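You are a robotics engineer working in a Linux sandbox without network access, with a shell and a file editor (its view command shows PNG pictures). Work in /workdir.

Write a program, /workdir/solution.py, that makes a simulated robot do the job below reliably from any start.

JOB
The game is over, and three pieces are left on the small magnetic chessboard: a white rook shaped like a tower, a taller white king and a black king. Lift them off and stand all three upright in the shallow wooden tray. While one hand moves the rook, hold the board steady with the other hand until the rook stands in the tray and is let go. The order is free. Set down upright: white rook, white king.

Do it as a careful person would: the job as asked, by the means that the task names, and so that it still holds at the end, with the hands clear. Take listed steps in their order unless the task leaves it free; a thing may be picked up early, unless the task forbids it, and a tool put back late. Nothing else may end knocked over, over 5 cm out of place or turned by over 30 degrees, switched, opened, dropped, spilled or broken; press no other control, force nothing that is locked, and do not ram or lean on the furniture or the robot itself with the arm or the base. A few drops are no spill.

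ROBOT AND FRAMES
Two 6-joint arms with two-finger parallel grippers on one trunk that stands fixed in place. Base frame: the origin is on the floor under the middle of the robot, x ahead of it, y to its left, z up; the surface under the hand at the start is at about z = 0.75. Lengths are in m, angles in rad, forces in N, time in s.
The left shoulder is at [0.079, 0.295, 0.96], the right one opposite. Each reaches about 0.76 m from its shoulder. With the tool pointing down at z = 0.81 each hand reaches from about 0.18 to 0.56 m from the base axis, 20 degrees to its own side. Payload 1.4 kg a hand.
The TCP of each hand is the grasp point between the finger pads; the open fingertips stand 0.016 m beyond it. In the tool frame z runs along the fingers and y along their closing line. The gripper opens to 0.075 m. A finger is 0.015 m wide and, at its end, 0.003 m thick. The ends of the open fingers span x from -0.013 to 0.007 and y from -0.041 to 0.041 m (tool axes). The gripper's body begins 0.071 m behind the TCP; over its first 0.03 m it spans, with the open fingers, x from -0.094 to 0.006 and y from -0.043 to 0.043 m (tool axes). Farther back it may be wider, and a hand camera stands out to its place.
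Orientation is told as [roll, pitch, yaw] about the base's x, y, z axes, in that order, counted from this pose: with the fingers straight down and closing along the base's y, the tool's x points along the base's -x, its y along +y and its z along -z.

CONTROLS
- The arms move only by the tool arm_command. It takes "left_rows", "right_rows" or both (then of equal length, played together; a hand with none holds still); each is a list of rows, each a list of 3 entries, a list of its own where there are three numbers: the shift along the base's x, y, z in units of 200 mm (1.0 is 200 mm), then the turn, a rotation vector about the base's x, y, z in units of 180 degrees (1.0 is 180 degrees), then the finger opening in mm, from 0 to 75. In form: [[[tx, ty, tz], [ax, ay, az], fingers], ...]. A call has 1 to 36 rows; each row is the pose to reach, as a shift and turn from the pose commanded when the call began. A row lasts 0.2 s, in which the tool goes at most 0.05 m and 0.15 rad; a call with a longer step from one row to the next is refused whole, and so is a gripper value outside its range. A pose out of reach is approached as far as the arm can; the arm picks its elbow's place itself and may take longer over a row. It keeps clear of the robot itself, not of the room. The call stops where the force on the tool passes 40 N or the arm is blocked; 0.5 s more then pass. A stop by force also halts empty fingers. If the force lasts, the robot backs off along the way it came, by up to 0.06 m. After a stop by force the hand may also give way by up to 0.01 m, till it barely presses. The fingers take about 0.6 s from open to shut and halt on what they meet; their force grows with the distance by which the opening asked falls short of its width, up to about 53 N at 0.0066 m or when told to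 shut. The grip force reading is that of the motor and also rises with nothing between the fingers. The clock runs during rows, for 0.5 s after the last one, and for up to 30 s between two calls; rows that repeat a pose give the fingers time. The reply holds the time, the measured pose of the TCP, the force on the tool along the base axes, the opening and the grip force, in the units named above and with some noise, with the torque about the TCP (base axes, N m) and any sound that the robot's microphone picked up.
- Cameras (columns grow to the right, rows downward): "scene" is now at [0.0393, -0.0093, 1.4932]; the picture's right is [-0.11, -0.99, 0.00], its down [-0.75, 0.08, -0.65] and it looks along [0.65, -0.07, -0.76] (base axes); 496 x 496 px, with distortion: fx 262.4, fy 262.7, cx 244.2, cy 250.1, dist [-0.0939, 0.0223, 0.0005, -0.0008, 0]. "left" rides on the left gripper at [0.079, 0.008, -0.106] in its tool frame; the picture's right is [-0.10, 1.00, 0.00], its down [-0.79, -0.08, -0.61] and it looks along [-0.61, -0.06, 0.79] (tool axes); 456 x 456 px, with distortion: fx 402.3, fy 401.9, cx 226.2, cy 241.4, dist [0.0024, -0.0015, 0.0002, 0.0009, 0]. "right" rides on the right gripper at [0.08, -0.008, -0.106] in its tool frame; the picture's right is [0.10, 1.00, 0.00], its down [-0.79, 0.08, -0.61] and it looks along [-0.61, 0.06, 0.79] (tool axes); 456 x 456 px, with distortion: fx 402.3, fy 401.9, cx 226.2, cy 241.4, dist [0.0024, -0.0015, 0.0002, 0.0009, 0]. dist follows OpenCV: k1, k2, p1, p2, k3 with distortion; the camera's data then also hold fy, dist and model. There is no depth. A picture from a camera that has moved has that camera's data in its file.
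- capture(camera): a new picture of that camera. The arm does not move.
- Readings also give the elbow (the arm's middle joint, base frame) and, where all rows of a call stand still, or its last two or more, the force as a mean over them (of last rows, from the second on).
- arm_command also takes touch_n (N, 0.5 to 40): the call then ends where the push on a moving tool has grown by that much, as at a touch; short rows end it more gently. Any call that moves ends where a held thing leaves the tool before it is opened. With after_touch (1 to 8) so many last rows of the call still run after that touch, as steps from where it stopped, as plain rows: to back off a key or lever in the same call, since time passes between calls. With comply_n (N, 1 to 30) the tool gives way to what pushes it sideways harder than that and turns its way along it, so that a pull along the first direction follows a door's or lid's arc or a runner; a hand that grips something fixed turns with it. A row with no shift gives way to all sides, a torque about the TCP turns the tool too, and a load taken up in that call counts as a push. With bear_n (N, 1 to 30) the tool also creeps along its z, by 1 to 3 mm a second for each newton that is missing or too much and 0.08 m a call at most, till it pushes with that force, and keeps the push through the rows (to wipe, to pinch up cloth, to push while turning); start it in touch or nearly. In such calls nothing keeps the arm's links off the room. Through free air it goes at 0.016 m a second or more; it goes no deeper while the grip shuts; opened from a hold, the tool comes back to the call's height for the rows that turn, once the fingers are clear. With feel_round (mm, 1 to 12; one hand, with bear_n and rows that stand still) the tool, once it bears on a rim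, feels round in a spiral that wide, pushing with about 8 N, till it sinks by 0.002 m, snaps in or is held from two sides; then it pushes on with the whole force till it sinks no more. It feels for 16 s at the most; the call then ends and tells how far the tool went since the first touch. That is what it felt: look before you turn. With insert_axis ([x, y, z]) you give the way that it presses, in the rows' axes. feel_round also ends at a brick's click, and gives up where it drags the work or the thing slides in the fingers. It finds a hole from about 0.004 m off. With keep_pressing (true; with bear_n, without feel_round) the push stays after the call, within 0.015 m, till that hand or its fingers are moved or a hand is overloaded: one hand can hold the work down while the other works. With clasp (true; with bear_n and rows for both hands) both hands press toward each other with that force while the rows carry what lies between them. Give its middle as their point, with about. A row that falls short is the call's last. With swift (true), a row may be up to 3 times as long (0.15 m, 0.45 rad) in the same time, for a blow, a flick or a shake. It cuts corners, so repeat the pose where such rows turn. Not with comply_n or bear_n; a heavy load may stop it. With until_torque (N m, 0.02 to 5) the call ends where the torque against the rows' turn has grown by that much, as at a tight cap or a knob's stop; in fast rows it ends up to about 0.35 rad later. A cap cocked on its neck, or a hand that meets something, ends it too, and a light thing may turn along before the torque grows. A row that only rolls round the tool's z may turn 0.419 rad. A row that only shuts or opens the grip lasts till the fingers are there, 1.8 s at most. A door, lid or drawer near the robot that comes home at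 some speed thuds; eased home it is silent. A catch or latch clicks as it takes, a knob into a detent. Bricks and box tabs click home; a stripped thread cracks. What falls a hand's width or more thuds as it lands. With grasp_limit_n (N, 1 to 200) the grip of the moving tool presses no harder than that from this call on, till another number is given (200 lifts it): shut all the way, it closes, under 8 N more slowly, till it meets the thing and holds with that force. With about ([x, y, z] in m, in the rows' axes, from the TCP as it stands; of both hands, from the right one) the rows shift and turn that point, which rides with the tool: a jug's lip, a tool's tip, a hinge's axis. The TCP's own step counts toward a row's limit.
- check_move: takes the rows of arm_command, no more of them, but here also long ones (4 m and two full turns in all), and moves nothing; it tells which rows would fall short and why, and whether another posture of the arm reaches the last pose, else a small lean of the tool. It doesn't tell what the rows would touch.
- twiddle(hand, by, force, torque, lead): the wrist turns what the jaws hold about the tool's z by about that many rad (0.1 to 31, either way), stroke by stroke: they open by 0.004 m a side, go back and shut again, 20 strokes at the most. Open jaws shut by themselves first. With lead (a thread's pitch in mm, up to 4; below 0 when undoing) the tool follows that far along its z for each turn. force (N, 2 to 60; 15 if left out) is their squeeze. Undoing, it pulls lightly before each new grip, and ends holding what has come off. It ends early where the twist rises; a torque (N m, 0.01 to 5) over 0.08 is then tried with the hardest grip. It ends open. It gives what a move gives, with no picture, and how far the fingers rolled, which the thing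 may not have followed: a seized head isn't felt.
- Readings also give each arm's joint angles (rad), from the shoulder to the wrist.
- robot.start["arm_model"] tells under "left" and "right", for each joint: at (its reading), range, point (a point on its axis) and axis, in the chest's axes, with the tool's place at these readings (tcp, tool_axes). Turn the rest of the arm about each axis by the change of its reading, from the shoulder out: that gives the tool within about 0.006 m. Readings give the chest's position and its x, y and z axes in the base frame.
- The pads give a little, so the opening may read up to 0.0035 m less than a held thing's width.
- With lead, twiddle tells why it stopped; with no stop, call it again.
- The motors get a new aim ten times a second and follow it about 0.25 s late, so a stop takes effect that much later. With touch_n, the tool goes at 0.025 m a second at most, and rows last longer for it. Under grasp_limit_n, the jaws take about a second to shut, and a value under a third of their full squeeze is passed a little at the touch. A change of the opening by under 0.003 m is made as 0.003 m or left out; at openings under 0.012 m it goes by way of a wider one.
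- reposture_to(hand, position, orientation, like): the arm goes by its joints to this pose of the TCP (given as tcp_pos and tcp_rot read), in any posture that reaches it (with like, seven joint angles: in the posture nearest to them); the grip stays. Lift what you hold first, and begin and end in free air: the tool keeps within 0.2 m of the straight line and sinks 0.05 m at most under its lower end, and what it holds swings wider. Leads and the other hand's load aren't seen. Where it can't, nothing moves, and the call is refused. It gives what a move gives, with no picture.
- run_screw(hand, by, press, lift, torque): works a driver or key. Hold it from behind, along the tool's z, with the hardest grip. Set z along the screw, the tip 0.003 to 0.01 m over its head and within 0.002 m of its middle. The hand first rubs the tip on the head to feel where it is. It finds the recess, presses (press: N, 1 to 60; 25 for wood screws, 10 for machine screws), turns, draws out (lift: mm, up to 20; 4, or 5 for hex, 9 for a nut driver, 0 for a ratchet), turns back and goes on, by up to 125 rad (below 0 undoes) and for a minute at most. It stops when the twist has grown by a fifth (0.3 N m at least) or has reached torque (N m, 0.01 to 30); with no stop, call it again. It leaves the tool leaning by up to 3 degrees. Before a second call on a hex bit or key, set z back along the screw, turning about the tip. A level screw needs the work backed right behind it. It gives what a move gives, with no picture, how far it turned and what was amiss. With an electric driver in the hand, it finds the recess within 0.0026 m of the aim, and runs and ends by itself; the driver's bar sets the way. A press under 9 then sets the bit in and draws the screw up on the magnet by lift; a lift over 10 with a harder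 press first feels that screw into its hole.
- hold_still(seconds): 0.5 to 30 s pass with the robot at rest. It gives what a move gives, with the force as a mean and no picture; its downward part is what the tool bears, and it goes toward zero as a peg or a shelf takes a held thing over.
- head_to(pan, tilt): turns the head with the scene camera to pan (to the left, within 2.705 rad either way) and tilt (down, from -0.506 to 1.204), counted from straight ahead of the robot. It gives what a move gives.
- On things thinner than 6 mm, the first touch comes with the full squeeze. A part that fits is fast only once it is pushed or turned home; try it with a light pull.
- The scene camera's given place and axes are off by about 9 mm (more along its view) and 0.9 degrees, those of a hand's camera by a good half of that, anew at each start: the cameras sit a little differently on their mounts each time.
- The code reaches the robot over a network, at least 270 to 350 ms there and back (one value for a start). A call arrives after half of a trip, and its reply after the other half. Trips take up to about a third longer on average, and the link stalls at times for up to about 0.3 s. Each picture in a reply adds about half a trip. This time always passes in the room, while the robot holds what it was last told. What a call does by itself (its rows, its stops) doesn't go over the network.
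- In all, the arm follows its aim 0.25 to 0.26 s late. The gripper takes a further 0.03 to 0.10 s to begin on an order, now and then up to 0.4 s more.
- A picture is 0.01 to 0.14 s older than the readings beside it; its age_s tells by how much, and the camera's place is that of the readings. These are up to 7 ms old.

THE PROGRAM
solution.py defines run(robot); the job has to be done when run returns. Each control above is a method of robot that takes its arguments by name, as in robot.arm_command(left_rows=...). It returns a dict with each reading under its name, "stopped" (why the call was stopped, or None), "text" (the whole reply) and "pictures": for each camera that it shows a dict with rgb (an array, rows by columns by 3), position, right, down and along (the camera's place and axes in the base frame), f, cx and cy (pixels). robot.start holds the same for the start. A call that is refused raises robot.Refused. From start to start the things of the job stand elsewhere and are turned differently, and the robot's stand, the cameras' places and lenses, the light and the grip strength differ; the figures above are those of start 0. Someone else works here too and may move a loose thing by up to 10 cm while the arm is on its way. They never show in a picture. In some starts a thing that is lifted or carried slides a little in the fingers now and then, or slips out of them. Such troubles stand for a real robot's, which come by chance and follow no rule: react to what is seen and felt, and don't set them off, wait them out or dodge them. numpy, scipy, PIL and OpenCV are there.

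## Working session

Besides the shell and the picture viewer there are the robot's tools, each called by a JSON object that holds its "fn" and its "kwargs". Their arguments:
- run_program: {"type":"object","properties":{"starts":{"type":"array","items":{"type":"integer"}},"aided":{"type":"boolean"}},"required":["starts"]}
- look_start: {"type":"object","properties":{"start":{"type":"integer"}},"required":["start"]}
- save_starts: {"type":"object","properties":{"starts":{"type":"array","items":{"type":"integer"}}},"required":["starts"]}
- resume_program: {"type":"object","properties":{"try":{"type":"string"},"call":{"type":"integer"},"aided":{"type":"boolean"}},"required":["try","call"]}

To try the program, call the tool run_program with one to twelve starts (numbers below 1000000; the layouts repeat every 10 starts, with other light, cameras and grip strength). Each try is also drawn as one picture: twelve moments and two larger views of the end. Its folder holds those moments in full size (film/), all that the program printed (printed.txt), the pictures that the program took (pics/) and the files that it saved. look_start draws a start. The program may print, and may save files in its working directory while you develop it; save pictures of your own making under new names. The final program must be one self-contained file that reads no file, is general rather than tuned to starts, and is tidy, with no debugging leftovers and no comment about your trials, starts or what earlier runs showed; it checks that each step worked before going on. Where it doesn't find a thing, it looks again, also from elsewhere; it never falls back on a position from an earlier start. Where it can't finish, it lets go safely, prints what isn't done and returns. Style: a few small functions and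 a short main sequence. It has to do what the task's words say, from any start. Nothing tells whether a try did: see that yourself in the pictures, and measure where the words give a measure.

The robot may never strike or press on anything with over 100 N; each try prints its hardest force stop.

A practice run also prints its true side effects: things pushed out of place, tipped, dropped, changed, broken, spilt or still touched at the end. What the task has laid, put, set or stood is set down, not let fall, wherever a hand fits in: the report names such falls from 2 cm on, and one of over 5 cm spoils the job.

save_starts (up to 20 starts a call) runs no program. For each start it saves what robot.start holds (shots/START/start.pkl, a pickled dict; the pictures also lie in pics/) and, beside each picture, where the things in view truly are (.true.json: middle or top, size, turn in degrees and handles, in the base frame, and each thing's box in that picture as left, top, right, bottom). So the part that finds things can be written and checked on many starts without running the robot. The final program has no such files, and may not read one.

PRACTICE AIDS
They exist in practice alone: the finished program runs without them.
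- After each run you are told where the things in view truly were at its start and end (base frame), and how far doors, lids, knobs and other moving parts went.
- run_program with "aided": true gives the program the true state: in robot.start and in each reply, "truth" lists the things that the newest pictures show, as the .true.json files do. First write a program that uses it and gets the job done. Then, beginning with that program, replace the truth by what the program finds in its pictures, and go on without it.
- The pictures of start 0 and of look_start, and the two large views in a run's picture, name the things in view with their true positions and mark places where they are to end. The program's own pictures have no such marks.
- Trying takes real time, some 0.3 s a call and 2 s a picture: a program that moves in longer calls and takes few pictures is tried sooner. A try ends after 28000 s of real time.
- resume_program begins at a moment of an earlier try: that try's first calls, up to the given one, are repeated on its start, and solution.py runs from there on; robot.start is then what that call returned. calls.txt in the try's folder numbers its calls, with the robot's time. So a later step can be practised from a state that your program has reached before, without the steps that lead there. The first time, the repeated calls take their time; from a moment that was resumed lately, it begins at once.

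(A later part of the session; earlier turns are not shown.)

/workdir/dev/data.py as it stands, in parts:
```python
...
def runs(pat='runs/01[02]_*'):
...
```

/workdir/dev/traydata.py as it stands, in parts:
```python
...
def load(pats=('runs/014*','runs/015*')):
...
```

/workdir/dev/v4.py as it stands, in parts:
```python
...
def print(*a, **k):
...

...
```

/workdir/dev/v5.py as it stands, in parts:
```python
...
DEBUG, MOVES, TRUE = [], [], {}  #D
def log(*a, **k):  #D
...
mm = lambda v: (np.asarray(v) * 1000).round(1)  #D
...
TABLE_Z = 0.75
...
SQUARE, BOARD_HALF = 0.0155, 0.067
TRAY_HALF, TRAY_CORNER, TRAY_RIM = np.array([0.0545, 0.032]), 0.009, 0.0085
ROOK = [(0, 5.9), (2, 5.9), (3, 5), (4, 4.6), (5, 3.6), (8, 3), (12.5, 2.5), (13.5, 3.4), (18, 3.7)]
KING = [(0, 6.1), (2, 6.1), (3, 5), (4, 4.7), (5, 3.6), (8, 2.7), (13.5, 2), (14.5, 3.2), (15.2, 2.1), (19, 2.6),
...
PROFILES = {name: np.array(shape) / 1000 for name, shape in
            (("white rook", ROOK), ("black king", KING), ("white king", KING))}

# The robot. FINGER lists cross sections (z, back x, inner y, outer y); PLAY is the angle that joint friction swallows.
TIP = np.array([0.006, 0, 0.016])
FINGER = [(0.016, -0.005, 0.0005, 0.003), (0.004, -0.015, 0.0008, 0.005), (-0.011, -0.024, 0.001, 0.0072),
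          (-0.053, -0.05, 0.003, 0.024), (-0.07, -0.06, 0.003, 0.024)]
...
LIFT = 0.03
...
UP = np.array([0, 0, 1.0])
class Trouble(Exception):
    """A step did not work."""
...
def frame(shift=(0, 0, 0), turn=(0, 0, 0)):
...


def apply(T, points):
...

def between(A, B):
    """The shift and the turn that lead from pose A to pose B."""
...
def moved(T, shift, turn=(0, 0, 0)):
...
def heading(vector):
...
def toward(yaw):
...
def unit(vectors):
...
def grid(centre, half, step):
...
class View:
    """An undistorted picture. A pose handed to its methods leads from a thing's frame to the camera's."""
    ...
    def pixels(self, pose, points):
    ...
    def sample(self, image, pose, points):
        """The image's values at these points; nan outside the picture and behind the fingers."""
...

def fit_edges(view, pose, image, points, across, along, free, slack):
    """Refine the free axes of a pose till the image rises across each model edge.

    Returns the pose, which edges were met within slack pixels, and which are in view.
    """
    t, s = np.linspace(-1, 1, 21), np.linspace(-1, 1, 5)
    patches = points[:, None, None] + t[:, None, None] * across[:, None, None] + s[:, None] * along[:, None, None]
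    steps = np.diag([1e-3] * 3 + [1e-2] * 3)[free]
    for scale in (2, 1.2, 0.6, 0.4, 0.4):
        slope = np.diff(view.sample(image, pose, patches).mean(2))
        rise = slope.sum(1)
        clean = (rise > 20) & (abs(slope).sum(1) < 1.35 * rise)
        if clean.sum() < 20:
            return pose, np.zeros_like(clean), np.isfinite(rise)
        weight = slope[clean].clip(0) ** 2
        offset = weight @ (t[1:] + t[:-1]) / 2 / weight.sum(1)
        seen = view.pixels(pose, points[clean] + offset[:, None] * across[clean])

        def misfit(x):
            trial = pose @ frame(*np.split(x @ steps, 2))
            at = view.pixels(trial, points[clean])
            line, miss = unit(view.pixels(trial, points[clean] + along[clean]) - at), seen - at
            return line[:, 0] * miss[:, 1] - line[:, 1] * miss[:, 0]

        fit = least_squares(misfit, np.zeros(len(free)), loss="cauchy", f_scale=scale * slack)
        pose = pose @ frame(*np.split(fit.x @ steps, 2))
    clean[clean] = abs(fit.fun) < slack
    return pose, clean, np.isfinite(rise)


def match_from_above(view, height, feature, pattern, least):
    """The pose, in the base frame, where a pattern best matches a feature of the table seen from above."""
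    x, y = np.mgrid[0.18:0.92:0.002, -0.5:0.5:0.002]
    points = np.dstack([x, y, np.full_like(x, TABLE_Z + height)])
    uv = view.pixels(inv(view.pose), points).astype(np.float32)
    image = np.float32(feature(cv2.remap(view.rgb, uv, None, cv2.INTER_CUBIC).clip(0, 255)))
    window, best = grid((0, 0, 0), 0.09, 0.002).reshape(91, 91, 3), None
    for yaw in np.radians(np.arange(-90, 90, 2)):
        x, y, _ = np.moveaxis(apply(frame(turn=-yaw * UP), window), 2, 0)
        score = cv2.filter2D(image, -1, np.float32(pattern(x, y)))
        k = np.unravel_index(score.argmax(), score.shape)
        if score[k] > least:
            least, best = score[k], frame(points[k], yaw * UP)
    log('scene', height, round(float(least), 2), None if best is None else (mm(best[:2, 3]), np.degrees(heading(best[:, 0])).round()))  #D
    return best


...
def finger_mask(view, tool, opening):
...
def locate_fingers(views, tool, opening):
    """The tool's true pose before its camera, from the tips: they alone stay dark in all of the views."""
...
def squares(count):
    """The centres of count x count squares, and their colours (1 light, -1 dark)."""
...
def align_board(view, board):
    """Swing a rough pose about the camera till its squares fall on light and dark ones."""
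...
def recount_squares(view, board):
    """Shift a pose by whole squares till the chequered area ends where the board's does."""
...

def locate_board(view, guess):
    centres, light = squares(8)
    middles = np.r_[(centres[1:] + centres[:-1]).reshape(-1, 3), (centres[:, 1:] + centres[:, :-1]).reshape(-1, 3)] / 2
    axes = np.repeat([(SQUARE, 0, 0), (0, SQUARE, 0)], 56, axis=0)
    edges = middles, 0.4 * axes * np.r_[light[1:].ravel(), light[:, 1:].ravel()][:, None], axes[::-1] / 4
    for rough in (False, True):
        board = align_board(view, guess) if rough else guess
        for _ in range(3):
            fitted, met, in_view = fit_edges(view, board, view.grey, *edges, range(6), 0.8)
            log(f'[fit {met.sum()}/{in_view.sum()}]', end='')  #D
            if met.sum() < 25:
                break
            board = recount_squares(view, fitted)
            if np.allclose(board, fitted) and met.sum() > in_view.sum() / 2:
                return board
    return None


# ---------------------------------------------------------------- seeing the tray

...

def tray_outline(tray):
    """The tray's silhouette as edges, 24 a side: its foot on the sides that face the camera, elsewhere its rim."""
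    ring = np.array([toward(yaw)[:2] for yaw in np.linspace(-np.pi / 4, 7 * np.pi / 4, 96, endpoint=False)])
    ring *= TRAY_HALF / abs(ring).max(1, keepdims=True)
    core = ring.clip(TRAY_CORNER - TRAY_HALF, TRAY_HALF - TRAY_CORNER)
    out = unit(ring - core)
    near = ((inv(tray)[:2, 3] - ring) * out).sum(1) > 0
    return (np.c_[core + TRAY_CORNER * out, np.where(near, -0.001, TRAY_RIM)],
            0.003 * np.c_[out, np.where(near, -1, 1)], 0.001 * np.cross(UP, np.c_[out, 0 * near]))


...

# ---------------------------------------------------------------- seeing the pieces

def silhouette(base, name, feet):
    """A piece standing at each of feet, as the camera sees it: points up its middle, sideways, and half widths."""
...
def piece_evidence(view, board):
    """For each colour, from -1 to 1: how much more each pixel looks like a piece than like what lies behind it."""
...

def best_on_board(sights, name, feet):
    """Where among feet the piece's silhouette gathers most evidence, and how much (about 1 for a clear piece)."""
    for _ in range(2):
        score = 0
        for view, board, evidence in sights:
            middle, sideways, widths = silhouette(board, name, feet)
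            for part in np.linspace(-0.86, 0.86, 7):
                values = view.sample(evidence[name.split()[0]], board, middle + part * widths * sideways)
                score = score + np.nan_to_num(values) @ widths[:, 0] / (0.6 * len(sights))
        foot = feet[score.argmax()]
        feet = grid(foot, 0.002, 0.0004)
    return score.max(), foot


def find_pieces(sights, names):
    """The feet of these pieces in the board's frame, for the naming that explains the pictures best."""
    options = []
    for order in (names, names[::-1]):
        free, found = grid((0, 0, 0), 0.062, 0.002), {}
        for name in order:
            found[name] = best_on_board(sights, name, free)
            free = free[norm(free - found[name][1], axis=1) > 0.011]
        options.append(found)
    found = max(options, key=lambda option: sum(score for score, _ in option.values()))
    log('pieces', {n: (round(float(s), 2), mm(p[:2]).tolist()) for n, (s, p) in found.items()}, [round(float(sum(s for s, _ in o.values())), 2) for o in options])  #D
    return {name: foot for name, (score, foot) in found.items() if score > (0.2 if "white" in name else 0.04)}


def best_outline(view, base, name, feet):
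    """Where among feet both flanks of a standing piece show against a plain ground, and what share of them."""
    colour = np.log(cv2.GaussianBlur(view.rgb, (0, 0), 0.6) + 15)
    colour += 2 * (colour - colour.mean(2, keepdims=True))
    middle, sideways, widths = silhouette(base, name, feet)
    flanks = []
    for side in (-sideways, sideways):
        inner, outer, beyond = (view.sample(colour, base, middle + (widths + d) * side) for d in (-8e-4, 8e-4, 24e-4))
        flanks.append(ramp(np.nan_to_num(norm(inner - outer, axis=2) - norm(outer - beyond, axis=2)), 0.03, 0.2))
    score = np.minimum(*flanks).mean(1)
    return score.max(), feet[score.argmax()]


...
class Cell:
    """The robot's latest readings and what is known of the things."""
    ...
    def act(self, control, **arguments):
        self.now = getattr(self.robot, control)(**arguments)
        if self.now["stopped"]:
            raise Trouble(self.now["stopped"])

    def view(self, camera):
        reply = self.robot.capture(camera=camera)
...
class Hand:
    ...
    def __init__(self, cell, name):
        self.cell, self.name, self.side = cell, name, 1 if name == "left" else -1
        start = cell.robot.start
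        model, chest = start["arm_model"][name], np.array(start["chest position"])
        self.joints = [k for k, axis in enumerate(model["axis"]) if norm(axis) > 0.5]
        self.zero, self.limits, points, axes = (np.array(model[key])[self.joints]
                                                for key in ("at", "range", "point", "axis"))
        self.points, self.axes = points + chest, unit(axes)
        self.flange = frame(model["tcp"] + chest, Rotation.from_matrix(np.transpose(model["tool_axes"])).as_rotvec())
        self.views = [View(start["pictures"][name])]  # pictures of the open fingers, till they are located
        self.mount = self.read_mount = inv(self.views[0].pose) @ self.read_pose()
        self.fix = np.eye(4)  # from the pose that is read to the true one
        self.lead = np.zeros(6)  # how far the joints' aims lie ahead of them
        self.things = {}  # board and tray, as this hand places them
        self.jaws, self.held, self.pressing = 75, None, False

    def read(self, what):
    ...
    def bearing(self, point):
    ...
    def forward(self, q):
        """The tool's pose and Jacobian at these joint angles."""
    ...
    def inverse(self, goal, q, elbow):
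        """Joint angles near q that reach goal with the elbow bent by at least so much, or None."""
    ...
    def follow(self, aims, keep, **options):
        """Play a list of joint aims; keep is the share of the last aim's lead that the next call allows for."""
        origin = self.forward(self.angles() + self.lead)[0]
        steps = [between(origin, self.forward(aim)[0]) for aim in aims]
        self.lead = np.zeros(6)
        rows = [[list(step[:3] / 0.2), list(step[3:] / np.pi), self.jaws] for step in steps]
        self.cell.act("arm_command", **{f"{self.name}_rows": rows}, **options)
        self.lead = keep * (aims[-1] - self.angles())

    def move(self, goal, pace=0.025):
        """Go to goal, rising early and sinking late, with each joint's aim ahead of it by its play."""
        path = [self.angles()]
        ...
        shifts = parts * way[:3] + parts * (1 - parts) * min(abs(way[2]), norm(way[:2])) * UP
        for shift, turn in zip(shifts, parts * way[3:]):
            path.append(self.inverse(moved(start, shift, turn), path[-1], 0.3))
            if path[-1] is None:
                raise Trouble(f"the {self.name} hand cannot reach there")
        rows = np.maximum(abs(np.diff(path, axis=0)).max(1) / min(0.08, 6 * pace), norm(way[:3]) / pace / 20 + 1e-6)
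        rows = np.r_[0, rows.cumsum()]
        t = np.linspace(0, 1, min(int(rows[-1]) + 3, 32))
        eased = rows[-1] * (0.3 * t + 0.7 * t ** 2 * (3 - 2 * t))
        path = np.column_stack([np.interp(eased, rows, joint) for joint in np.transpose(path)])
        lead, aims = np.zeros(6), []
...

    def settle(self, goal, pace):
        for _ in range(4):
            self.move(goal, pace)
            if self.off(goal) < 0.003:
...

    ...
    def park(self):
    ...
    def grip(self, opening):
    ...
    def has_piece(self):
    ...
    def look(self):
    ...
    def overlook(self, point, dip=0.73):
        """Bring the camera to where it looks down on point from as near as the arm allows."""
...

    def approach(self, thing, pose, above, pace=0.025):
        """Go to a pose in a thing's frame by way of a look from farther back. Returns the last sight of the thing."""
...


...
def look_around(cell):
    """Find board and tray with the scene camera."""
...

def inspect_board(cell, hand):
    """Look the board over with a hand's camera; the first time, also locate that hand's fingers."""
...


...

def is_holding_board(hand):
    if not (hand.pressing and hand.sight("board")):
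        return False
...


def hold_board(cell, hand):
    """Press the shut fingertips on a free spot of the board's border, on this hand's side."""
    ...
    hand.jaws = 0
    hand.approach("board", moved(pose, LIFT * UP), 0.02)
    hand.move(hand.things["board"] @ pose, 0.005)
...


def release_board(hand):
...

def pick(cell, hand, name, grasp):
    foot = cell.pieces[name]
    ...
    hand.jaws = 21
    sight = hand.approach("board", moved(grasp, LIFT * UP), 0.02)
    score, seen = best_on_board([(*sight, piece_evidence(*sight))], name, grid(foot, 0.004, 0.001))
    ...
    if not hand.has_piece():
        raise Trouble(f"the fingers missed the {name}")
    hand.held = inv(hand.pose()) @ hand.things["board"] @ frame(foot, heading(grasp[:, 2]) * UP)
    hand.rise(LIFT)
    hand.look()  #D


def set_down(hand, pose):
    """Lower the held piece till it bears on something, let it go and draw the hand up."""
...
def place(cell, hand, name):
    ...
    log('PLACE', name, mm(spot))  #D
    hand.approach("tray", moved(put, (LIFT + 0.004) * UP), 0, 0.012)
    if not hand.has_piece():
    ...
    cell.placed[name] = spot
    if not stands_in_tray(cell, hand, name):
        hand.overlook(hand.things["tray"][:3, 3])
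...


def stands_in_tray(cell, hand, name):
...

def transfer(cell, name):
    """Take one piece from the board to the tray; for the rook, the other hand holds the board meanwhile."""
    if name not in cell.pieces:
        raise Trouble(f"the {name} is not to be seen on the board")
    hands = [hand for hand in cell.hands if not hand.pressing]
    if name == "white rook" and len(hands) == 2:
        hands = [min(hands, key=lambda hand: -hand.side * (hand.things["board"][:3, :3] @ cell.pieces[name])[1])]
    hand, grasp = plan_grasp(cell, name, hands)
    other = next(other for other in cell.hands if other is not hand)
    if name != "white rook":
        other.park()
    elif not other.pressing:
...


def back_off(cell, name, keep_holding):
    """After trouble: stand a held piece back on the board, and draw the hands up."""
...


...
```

```bash
cd /workdir && cp dev/v5.py dev/v6.py && python - <<'EOF'
import re
s=open('dev/v6.py').read()
def sub(a,b,n=1):
    global s
    assert s.count(a)>=1,a
    s=s.replace(a,b)
def cut(start,end,new):
    global s
    i=s.index(start); j=s.index(end,i); s=s[:i]+new+s[j:]

sub("""TRAY_HALF, TRAY_CORNER, TRAY_RIM = np.array([0.0545, 0.032]), 0.009, 0.0085
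""","""TRAY_HALF, TRAY_CORNER = np.array([0.0545, 0.032]), 0.009
""")
sub("""# The robot. FINGER""","""# How the tray's wall looks in any light: on its near or far side, the picture gets brighter or redder from one
# spot to another. Spots are given in mm outward from the wall's outer face and up from the tray's floor.
TRAY_STEPS = [("near", "bright", (0, 6.5), (-1.7, 9.5)), ("near", "bright", (-4, 11.5), (-2, 9.5)),
              ("near", "bright", (0, -2.5), (3, -4)), ("near", "red", (-2.5, 10), (0, 7)),
              ("far", "bright", (-3.5, 6.5), (-1.5, 9.5)), ("far", "bright", (-3.5, 7.5), (-2.2, 9.4)),
              ("far", "red", (-3.5, 8), (0.4, 10.9))]

# The robot. FINGER""")

# fit_edges is now the board's alone
cut("def fit_edges(","def match_from_above(","")
cut("def locate_board(","# ---------------------------------------------------------------- seeing the tray",'''def fit_squares(view, board):
    """Refine a pose by the edges between the squares. Returns it, and the share of the edges in view that it meets."""
    centres, light = squares(8)
    points = np.r_[(centres[1:] + centres[:-1]).reshape(-1, 3), (centres[:, 1:] + centres[:, :-1]).reshape(-1, 3)] / 2
    axes = np.repeat([(SQUARE, 0, 0), (0, SQUARE, 0)], 56, axis=0)
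    across, along = 0.4 * axes * np.r_[light[1:].ravel(), light[:, 1:].ravel()][:, None], axes[::-1] / 4
    t, s = np.linspace(-1, 1, 21), np.linspace(-1, 1, 5)
    patches = points[:, None, None] + t[:, None, None] * across[:, None, None] + s[:, None] * along[:, None, None]
    for slack in (1.6, 1, 0.5, 0.3, 0.3):
        slope = np.diff(view.sample(view.grey, board, patches).mean(2))
        rise = slope.sum(1)
        clean = (rise > 20) & (abs(slope).sum(1) < 1.35 * rise)
        if clean.sum() < 25:
            return board, 0
        weight = slope[clean].clip(0) ** 2
        offset = weight @ (t[1:] + t[:-1]) / 2 / weight.sum(1)
        seen = view.pixels(board, points[clean] + offset[:, None] * across[clean])

        def misfit(x):
            trial = board @ frame(x[:3] / 1000, x[3:] / 100)
            at = view.pixels(trial, points[clean])
            line, miss = unit(view.pixels(trial, points[clean] + along[clean]) - at), seen - at
            return line[:, 0] * miss[:, 1] - line[:, 1] * miss[:, 0]

        fit = least_squares(misfit, np.zeros(6), loss="cauchy", f_scale=slack)
        board = board @ frame(fit.x[:3] / 1000, fit.x[3:] / 100)
    return board, (abs(fit.fun) < 0.8).sum() / max(np.isfinite(rise).sum(), 50)


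def locate_board(view, guess):
    for rough in (False, True):
        board = align_board(view, guess) if rough else guess
        for _ in range(3):
            fitted, share = fit_squares(view, board)
            log(f'[fit {share:.2f}]', end='')  #D
            if share < 0.25:
                break
            board = recount_squares(view, fitted)
            if np.allclose(board, fitted) and share > 0.5:
                return board
    return None


''')
cut("def tray_outline(","# ---------------------------------------------------------------- seeing the pieces",'''def wall_steps(view, looks, tray, shifts, count):
    """How well each of TRAY_STEPS shows (-1 to 1) at count places round the tray, for each shift of its pose."""
    ring = np.array([toward(yaw)[:2] for yaw in np.linspace(0, 2 * np.pi, count, endpoint=False)])
    ring *= TRAY_HALF / abs(ring).max(1, keepdims=True)
    core = ring.clip(TRAY_CORNER - TRAY_HALF, TRAY_HALF - TRAY_CORNER)
    out = unit(ring - core)
    sides = np.where(((inv(tray)[:2, 3] - ring) * out).sum(1) > 0, "near", "far")
    steps = []
    for side, look, *spots in TRAY_STEPS:
        points = (np.c_[core + (TRAY_CORNER + r) * out, np.full(count, z)][sides == side] for r, z in np.divide(spots, 1000))
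        low, high = (view.sample(looks[look], tray, p + shifts[:, None]) for p in points)
        steps.append(np.tanh(high - low))
    return np.hstack(steps)


def locate_tray(view, guess):
    """Search near the guess, and also far round it in case the tray has been moved."""
    def search(tray, reach, step, turns, heights, blur=0.8, count=64, unseen=0.55):
        colour = np.log(cv2.GaussianBlur(view.rgb, (0, 0), blur) + 8)
        looks = {"bright": colour @ (2.5, 2.5, 2.5), "red": colour @ (13, -15, 4)}
        ray = inv(tray)[:3, 3] / inv(tray)[2, 3]
        shifts = np.vstack([grid(height / 1000 * ray, reach, step) for height in heights])
        strain = (apply(inv(guess) @ tray, shifts)[:, 2] / 0.035) ** 2
        options = []
        for turn in np.radians(turns):
            trial = tray @ frame(turn=turn * UP)
            steps = wall_steps(view, looks, trial, shifts, count)
            score = np.where(np.isnan(steps).mean(1) < 0.55, np.nan_to_num(steps, nan=unseen).mean(1) - strain, 0)
            options.append((score.max(), trial @ frame(shifts[score.argmax()])))
        return max(options, key=lambda option: option[0])

    best, least = None, 0.55
    for tray in (guess, search(guess, 0.11, 0.003, range(-30, 31, 6), [0], blur=2, count=32, unseen=0.15)[1]):
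        tray = search(tray, 0.012, 0.002, range(-9, 10, 3), (-4, 0, 4))[1]
        score, tray = search(tray, 0.003, 0.001, range(-2, 3), range(-3, 4))
        score -= 0.07 * (norm(between(guess, tray)[:3]) > 0.02)
        log(f'[tray {score:.2f} {norm(between(guess, tray)[:3]) * 1000:.0f}]', end='')  #D
        if score > least:
            best, least = tray, score
    return best


''')
cut("def find_pieces(","def best_outline(",'''def find_pieces(sights, names):
    """The feet of these pieces in the board's frame, for the naming that explains the pictures best."""
    options = []
    for order in (names, names[::-1]):
        clues, found = [(*sight, piece_evidence(*sight)) for sight in sights], {}
        for name in order:
            _, foot = found[name] = best_on_board(clues, name, grid((0, 0, 0), 0.062, 0.002))
            for view, board, evidence in clues:  # what one piece explains does not count for the next
                middle, sideways, widths = silhouette(board, "white king", foot[None])
                flanks = np.vstack([middle + side * (widths + 0.001) * sideways for side in (-1, 1)])
                outline = np.int32(view.pixels(board, np.r_[flanks[0], flanks[1][::-1]]))
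                for image in evidence.values():
                    cv2.fillPoly(image, [outline], 0)
        options.append(found)
    found = max(options, key=lambda option: sum(score for score, _ in option.values()))
    log('pieces', {n: (round(float(s), 2), mm(p[:2]).tolist()) for n, (s, p) in found.items()}, [round(float(sum(s for s, _ in o.values())), 2) for o in options])  #D
    return {name: foot for name, (score, foot) in found.items() if score > (0.2 if "white" in name else 0.04)}


''')
sub("def best_on_board(sights, name, feet):","def best_on_board(clues, name, feet):")
sub("for view, board, evidence in sights:\n            middle","for view, board, evidence in clues:\n            middle")
sub("(0.6 * len(sights))","(0.6 * len(clues))")
sub('''        if self.now["stopped"]:
            raise''','''        if self.now["stopped"]:
            for hand in self.hands:  # a stop resets the aims of both arms
                hand.lead = np.zeros(6)
            raise''')
sub('''        self.lead = np.zeros(6)
        rows = [[''','''        rows = [[''')
cut("        for shift, turn in zip(shifts, parts * way[3:]):","        rows = np.r_[0, rows.cumsum()]",'''        for shift, turn in zip(shifts, parts * way[3:]):
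            q = self.inverse(moved(start, shift, turn), path[-1], 0.3)
            if q is not None:
                path.append(q)
        if q is None or len(path) < 12:
            raise Trouble(f"the {self.name} hand cannot reach there")
        strides = norm(np.diff([self.forward(q)[0][:3, 3] for q in path], axis=0), axis=1)
        rows = np.maximum(abs(np.diff(path, axis=0)).max(1) / min(0.08, 6 * pace), strides / pace + 1e-6)
''')
cut("    def approach(","        for _ in range(4):\n            self.move(self.things[thing] @ pose, 0.008)",'''    def approach(self, thing, pose, aside, pace=0.025):
        """Go to a pose in a thing's frame by way of a look from farther back. Returns the last sight of the thing."""
        for back in (0.04, 0.09):
            self.move(self.things[thing] @ moved(pose, aside - back * toward(heading(pose[:, 2]))), pace)
            if sight := self.sight(thing):
                break
        else:
            raise Trouble(f"the {thing} is not where it was")
''')
sub('hand.approach("board", moved(pose, LIFT * UP), 0.02)','hand.approach("board", moved(pose, LIFT * UP), 0.02 * UP)')
sub('hand.approach("board", moved(grasp, LIFT * UP), 0.02)','hand.approach("board", moved(grasp, LIFT * UP), 0.02 * UP)')
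sub('(LIFT + 0.004) * UP), 0, 0.012)','(LIFT + 0.004) * UP), -spot, 0.012)')
cut("def inspect_board(","def is_holding_board(",'''def inspect_board(cell, hand, dips):
    """Look the board over with a hand's camera; the first time, also locate that hand's fingers."""
    board = hand.things["board"] = cell.things["board"]
    for dip in dips:
        if hand.views:
            hand.views.append(hand.look())
        hand.overlook(board[:3, 3], dip)
        if hand.views:
            mount = locate_fingers(hand.views + [hand.look()], hand.mount, hand.read("opening"))
            if mount is None:
                continue
            hand.mount, hand.views = mount, None
        if sight := hand.sight("board"):
            hand.things["tray"] = moved(cell.things["tray"], between(board, hand.things["board"])[:3])
            hand.park()
            return sight
    raise Trouble(f"the {hand.name} camera cannot make out the board")


def survey(cell, attempt):
    """Find the board, the tray and the pieces that are not yet in it, from other angles at each attempt."""
    for hand in cell.hands:
        hand.park()
    look_around(cell)
    sights = [inspect_board(cell, hand, np.roll((0.73, 0.95, 0.55), -(attempt // 2))) for hand in cell.hands]
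    cell.pieces = find_pieces(sights, [name for name in PROFILES if name not in cell.placed])


''')
sub('''    if not (hand.pressing and hand.sight("board")):''','''    if not hand.sight("board"):''')
sub('''        raise Trouble(f"the fingers missed the {name}")
''','''        raise Trouble(f"the fingers missed the {name}")
    if (hand.read("opening") > 0.0047) != (name == "white rook"):
        raise Trouble(f"what the fingers hold does not feel like the {name}")
''')
cut("    if not stands_in_tray(cell, hand, name):","def transfer(",'''    if not_standing(cell, hand, [name]):
        hand.overlook(hand.things["tray"][:3, 3])
        if not_standing(cell, hand, [name]):
            print(f"The {name} is not seen standing in the tray.")


def not_standing(cell, hand, names):
    """Those of the named pieces that the hand's camera does not see standing where they were put."""
    sight, unseen = hand.sight("tray"), []
    for name in names:
        score, foot = best_outline(*sight, name, grid(cell.placed[name], 0.012, 0.0006)) if sight else (0, None)
        log('   stands', name, round(score, 2), None if foot is None else mm(foot))  #D
        if score > 0.35:
            cell.placed[name] = foot
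        else:
            unseen.append(name)
    return unseen


''')
cut("def transfer(","    hand, grasp = plan_grasp",'''def transfer(cell, name):
    """Take one piece from the board to the tray; for the rook, the other hand holds the board meanwhile."""
    if name not in cell.pieces:
        raise Trouble(f"the {name} is not to be seen on the board")
    hands = cell.hands
    if name == "white rook":
        hands = [max(hands, key=lambda hand: hand.side * (hand.things["board"][:3, :3] @ cell.pieces[name])[1])]
''')
cut('''    if name != "white rook":
        other.park()''',"    pick(cell, hand, name, grasp)",'''    if name == "white rook":
        hold_board(cell, other)
    else:
        other.park()
''')
s=s[:s.index("def back_off(")]+'''def back_off(cell, name):
    """After trouble: stand a held piece back on the board, and draw the hands up."""
    for hand in sorted(cell.hands, key=lambda hand: hand.pressing):
        if hand.held is not None and hand.has_piece():
            foot = apply(hand.things["board"], cell.pieces[name])
            pose = frame(foot, hand.bearing(foot) * UP) @ inv(hand.held)
            hand.move(moved(pose, LIFT * UP), 0.012)
            hand.sight("board")
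            set_down(hand, pose)
        elif hand.pressing:
            release_board(hand)
        elif hand.pose()[2, 3] < TABLE_Z + 0.1:
            hand.held = None
            hand.grip(21)
            hand.rise(LIFT)


def bring_to_tray(cell, name):
    for attempt in range(4):
        try:
            if attempt or not cell.pieces:
                survey(cell, attempt)
            return transfer(cell, name)
        except (Trouble, cell.robot.Refused) as trouble:
            print(f"{name}: {trouble}")
            log('TROUBLE', name, trouble)  #D
            back_off(cell, name)


def check_tray(cell):
    """Look the tray over, with the second hand too if need be. Returns the pieces that are seen standing in it."""
    unseen = list(cell.placed)
    for hand in cell.hands:
        hand.park()
    for hand in cell.hands:
        if unseen:
            hand.overlook(hand.things["tray"][:3, 3])
            unseen = not_standing(cell, hand, unseen)
            hand.park()
    return set(cell.placed) - set(unseen)


def run(robot):
    cell, standing = Cell(robot), set()
    try:
        for name in PROFILES:
            bring_to_tray(cell, name)
        standing = check_tray(cell)
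    except (Trouble, robot.Refused) as trouble:
        print(f"Stopped: {trouble}")
    finally:  #D
        pickle.dump(DEBUG, open('debug.pkl', 'wb'))  #D
        pickle.dump(MOVES, open('moves.pkl', 'wb'))  #D
    missing = [name for name in PROFILES if name not in standing]
    print("Not seen standing in the tray: " + ", ".join(missing) if missing else "All three pieces stand in the tray.")
'''
open('dev/v6.py','w').write(s)
EOF
cat > dev/t39.py <<'EOF'
from traydata import *
import v6,time
L=[]
v6.log=lambda *a,**k: L.append(' '.join(map(str,a)))
S=load(); GT=pickle.load(open('dev/traygt.pkl','rb'))
B=[]
for r,D in runs('runs/015*'):
    for k,d in enumerate(D[:45]):
        if d.get('thing')=='board' and k%3==0:
            v=View(d['picture']); v.hidden=cv2.dilate(finger_mask(v,d['mount'],d['now'][d['camera']+'_opening']),np.ones((7,7)))>0
            B.append((f"{r.split('start')[1]}:{k}",v,d['seen'],d))
def one(a):
    i,mode=a; rng=np.random.default_rng(i); L.clear()
    if mode=='none':
        n,v,g,d=B[i]; g2=g@frame((0,0,-.007),rng.uniform(0,3)*UP); s=v6.locate_tray(v,g2)
        true=d['mount']@inv(d['pose'])@d['things'].get('tray',np.eye(4))
        return n,None if s is None else mm((inv(true)@s)[:3,3]),''.join(L)
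    n,v,g,d=S[i]
    g2=GT[n]@(frame(rng.normal(0,(.005,.005,.002)),rng.normal(0,.05)*UP) if mode=='near' else frame(np.r_[rng.uniform(-.07,.07,2),rng.normal(0,.002)],rng.uniform(-.4,.4)*UP))
    s=v6.locate_tray(v,g2)
    return n,None if s is None else mm((inv(GT[n])@s)[:3,3]),''.join(L)
if __name__=='__main__':
    from multiprocessing import Pool
    for mode,idx in (('near',range(0,len(S),2)),('wide',range(1,len(S),2)),('none',range(0,len(B),2))):
        t0=time.time()
        with Pool(2) as p: R=p.map(one,[(i,mode) for i in idx])
        print(mode,len(R),(time.time()-t0)*2/len(R))
        sc=[max(float(x.split()[0]) for x in r[2].split('[tray ')[1:]) for r in R]; print(np.percentile(sc,[0,5,25,50,75,95,100]))
        for r in R:
            if (r[1] is not None) if mode=='none' else (r[1] is None or norm(r[1])>8): print('  ',*r)
EOF
python dev/t39.py
```

```text
near 71 1.1571279310844313
[0.65 0.69 0.75 0.79 0.83 0.86 0.9 ]
   22:19 [ -3.6 -11.7   4.7] [tray 0.77 18][tray 0.76 18]
   33:17 [-9.5  4.1  3.1] [tray 0.75 7][tray 0.74 5]
   41:45 [-4.3  9.2  2.8] [tray 0.65 9][tray 0.68 18]
wide 71 1.2438654899597168
[0.58  0.625 0.67  0.72  0.75  0.8   0.81 ]
none 29 1.3244574645469929
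[0.33  0.358 0.39  0.43  0.48  0.516 0.58 ]
   41:36 [ 2.802e+02  1.182e+02 -2.000e-01] [tray 0.57 6][tray 0.58 6]
```

```bash
cd /workdir && sed -i 's/best, least = None, 0.55/best, least = None, 0.57/' dev/v6.py && cp dev/v6.py solution.py && cat > dev/summ.py <<'EOF'
import re,glob,sys,numpy as np
for f in sorted(glob.glob(f'runs/{sys.argv[1]}*/log.txt')):
    T=open(f).read(); t={}
    for m in re.finditer(r'TRUTH (white rook|white king|black king|folding chessboard|wooden piece tray) \[([^\]]*)\]',T): t.setdefault(m[1],[]).append(np.array(m[2].split(),float))
    tilt=[int(max(x[-1] for x in t.get(n,[[0]]))) for n in ('white rook','black king','white king')]
    mv=[int(np.linalg.norm(t[n][-1][:2]-t[n][0][:2])) if n in t else -1 for n in ('folding chessboard','wooden piece tray')]
    miss=max(np.linalg.norm(np.array(m.split(),float)) for m in re.findall(r'miss \[([^\]]*)\]',T))
    tr=[max(map(float,re.findall(r'tray ([\d.]+)',m))) for m in re.findall(r'(?:\[tray [^\]]*\])+',T)]
    pc=re.findall(r'pieces (.*)',T); sc=re.findall(r"\((-?[\d.]+), \[",pc[0]) if pc else ''
    print(f[5:].split('/')[0][4:].ljust(9),'tilt',tilt,'moved',mv,'miss %.0f'%miss,'tray %.2f'%min(tr,default=0),'pc',*sc,'hov',*re.findall(r'piece (-?[\d.]+)',T),'st',*re.findall(r'stands \w+ \w+ ([\d.]+)',T),'nosight',T.count('no sight'),'npress',T.count('press 4'),*re.findall(r'TROUBLE (.*)',T))
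EOF
```

```text
(no output)
```

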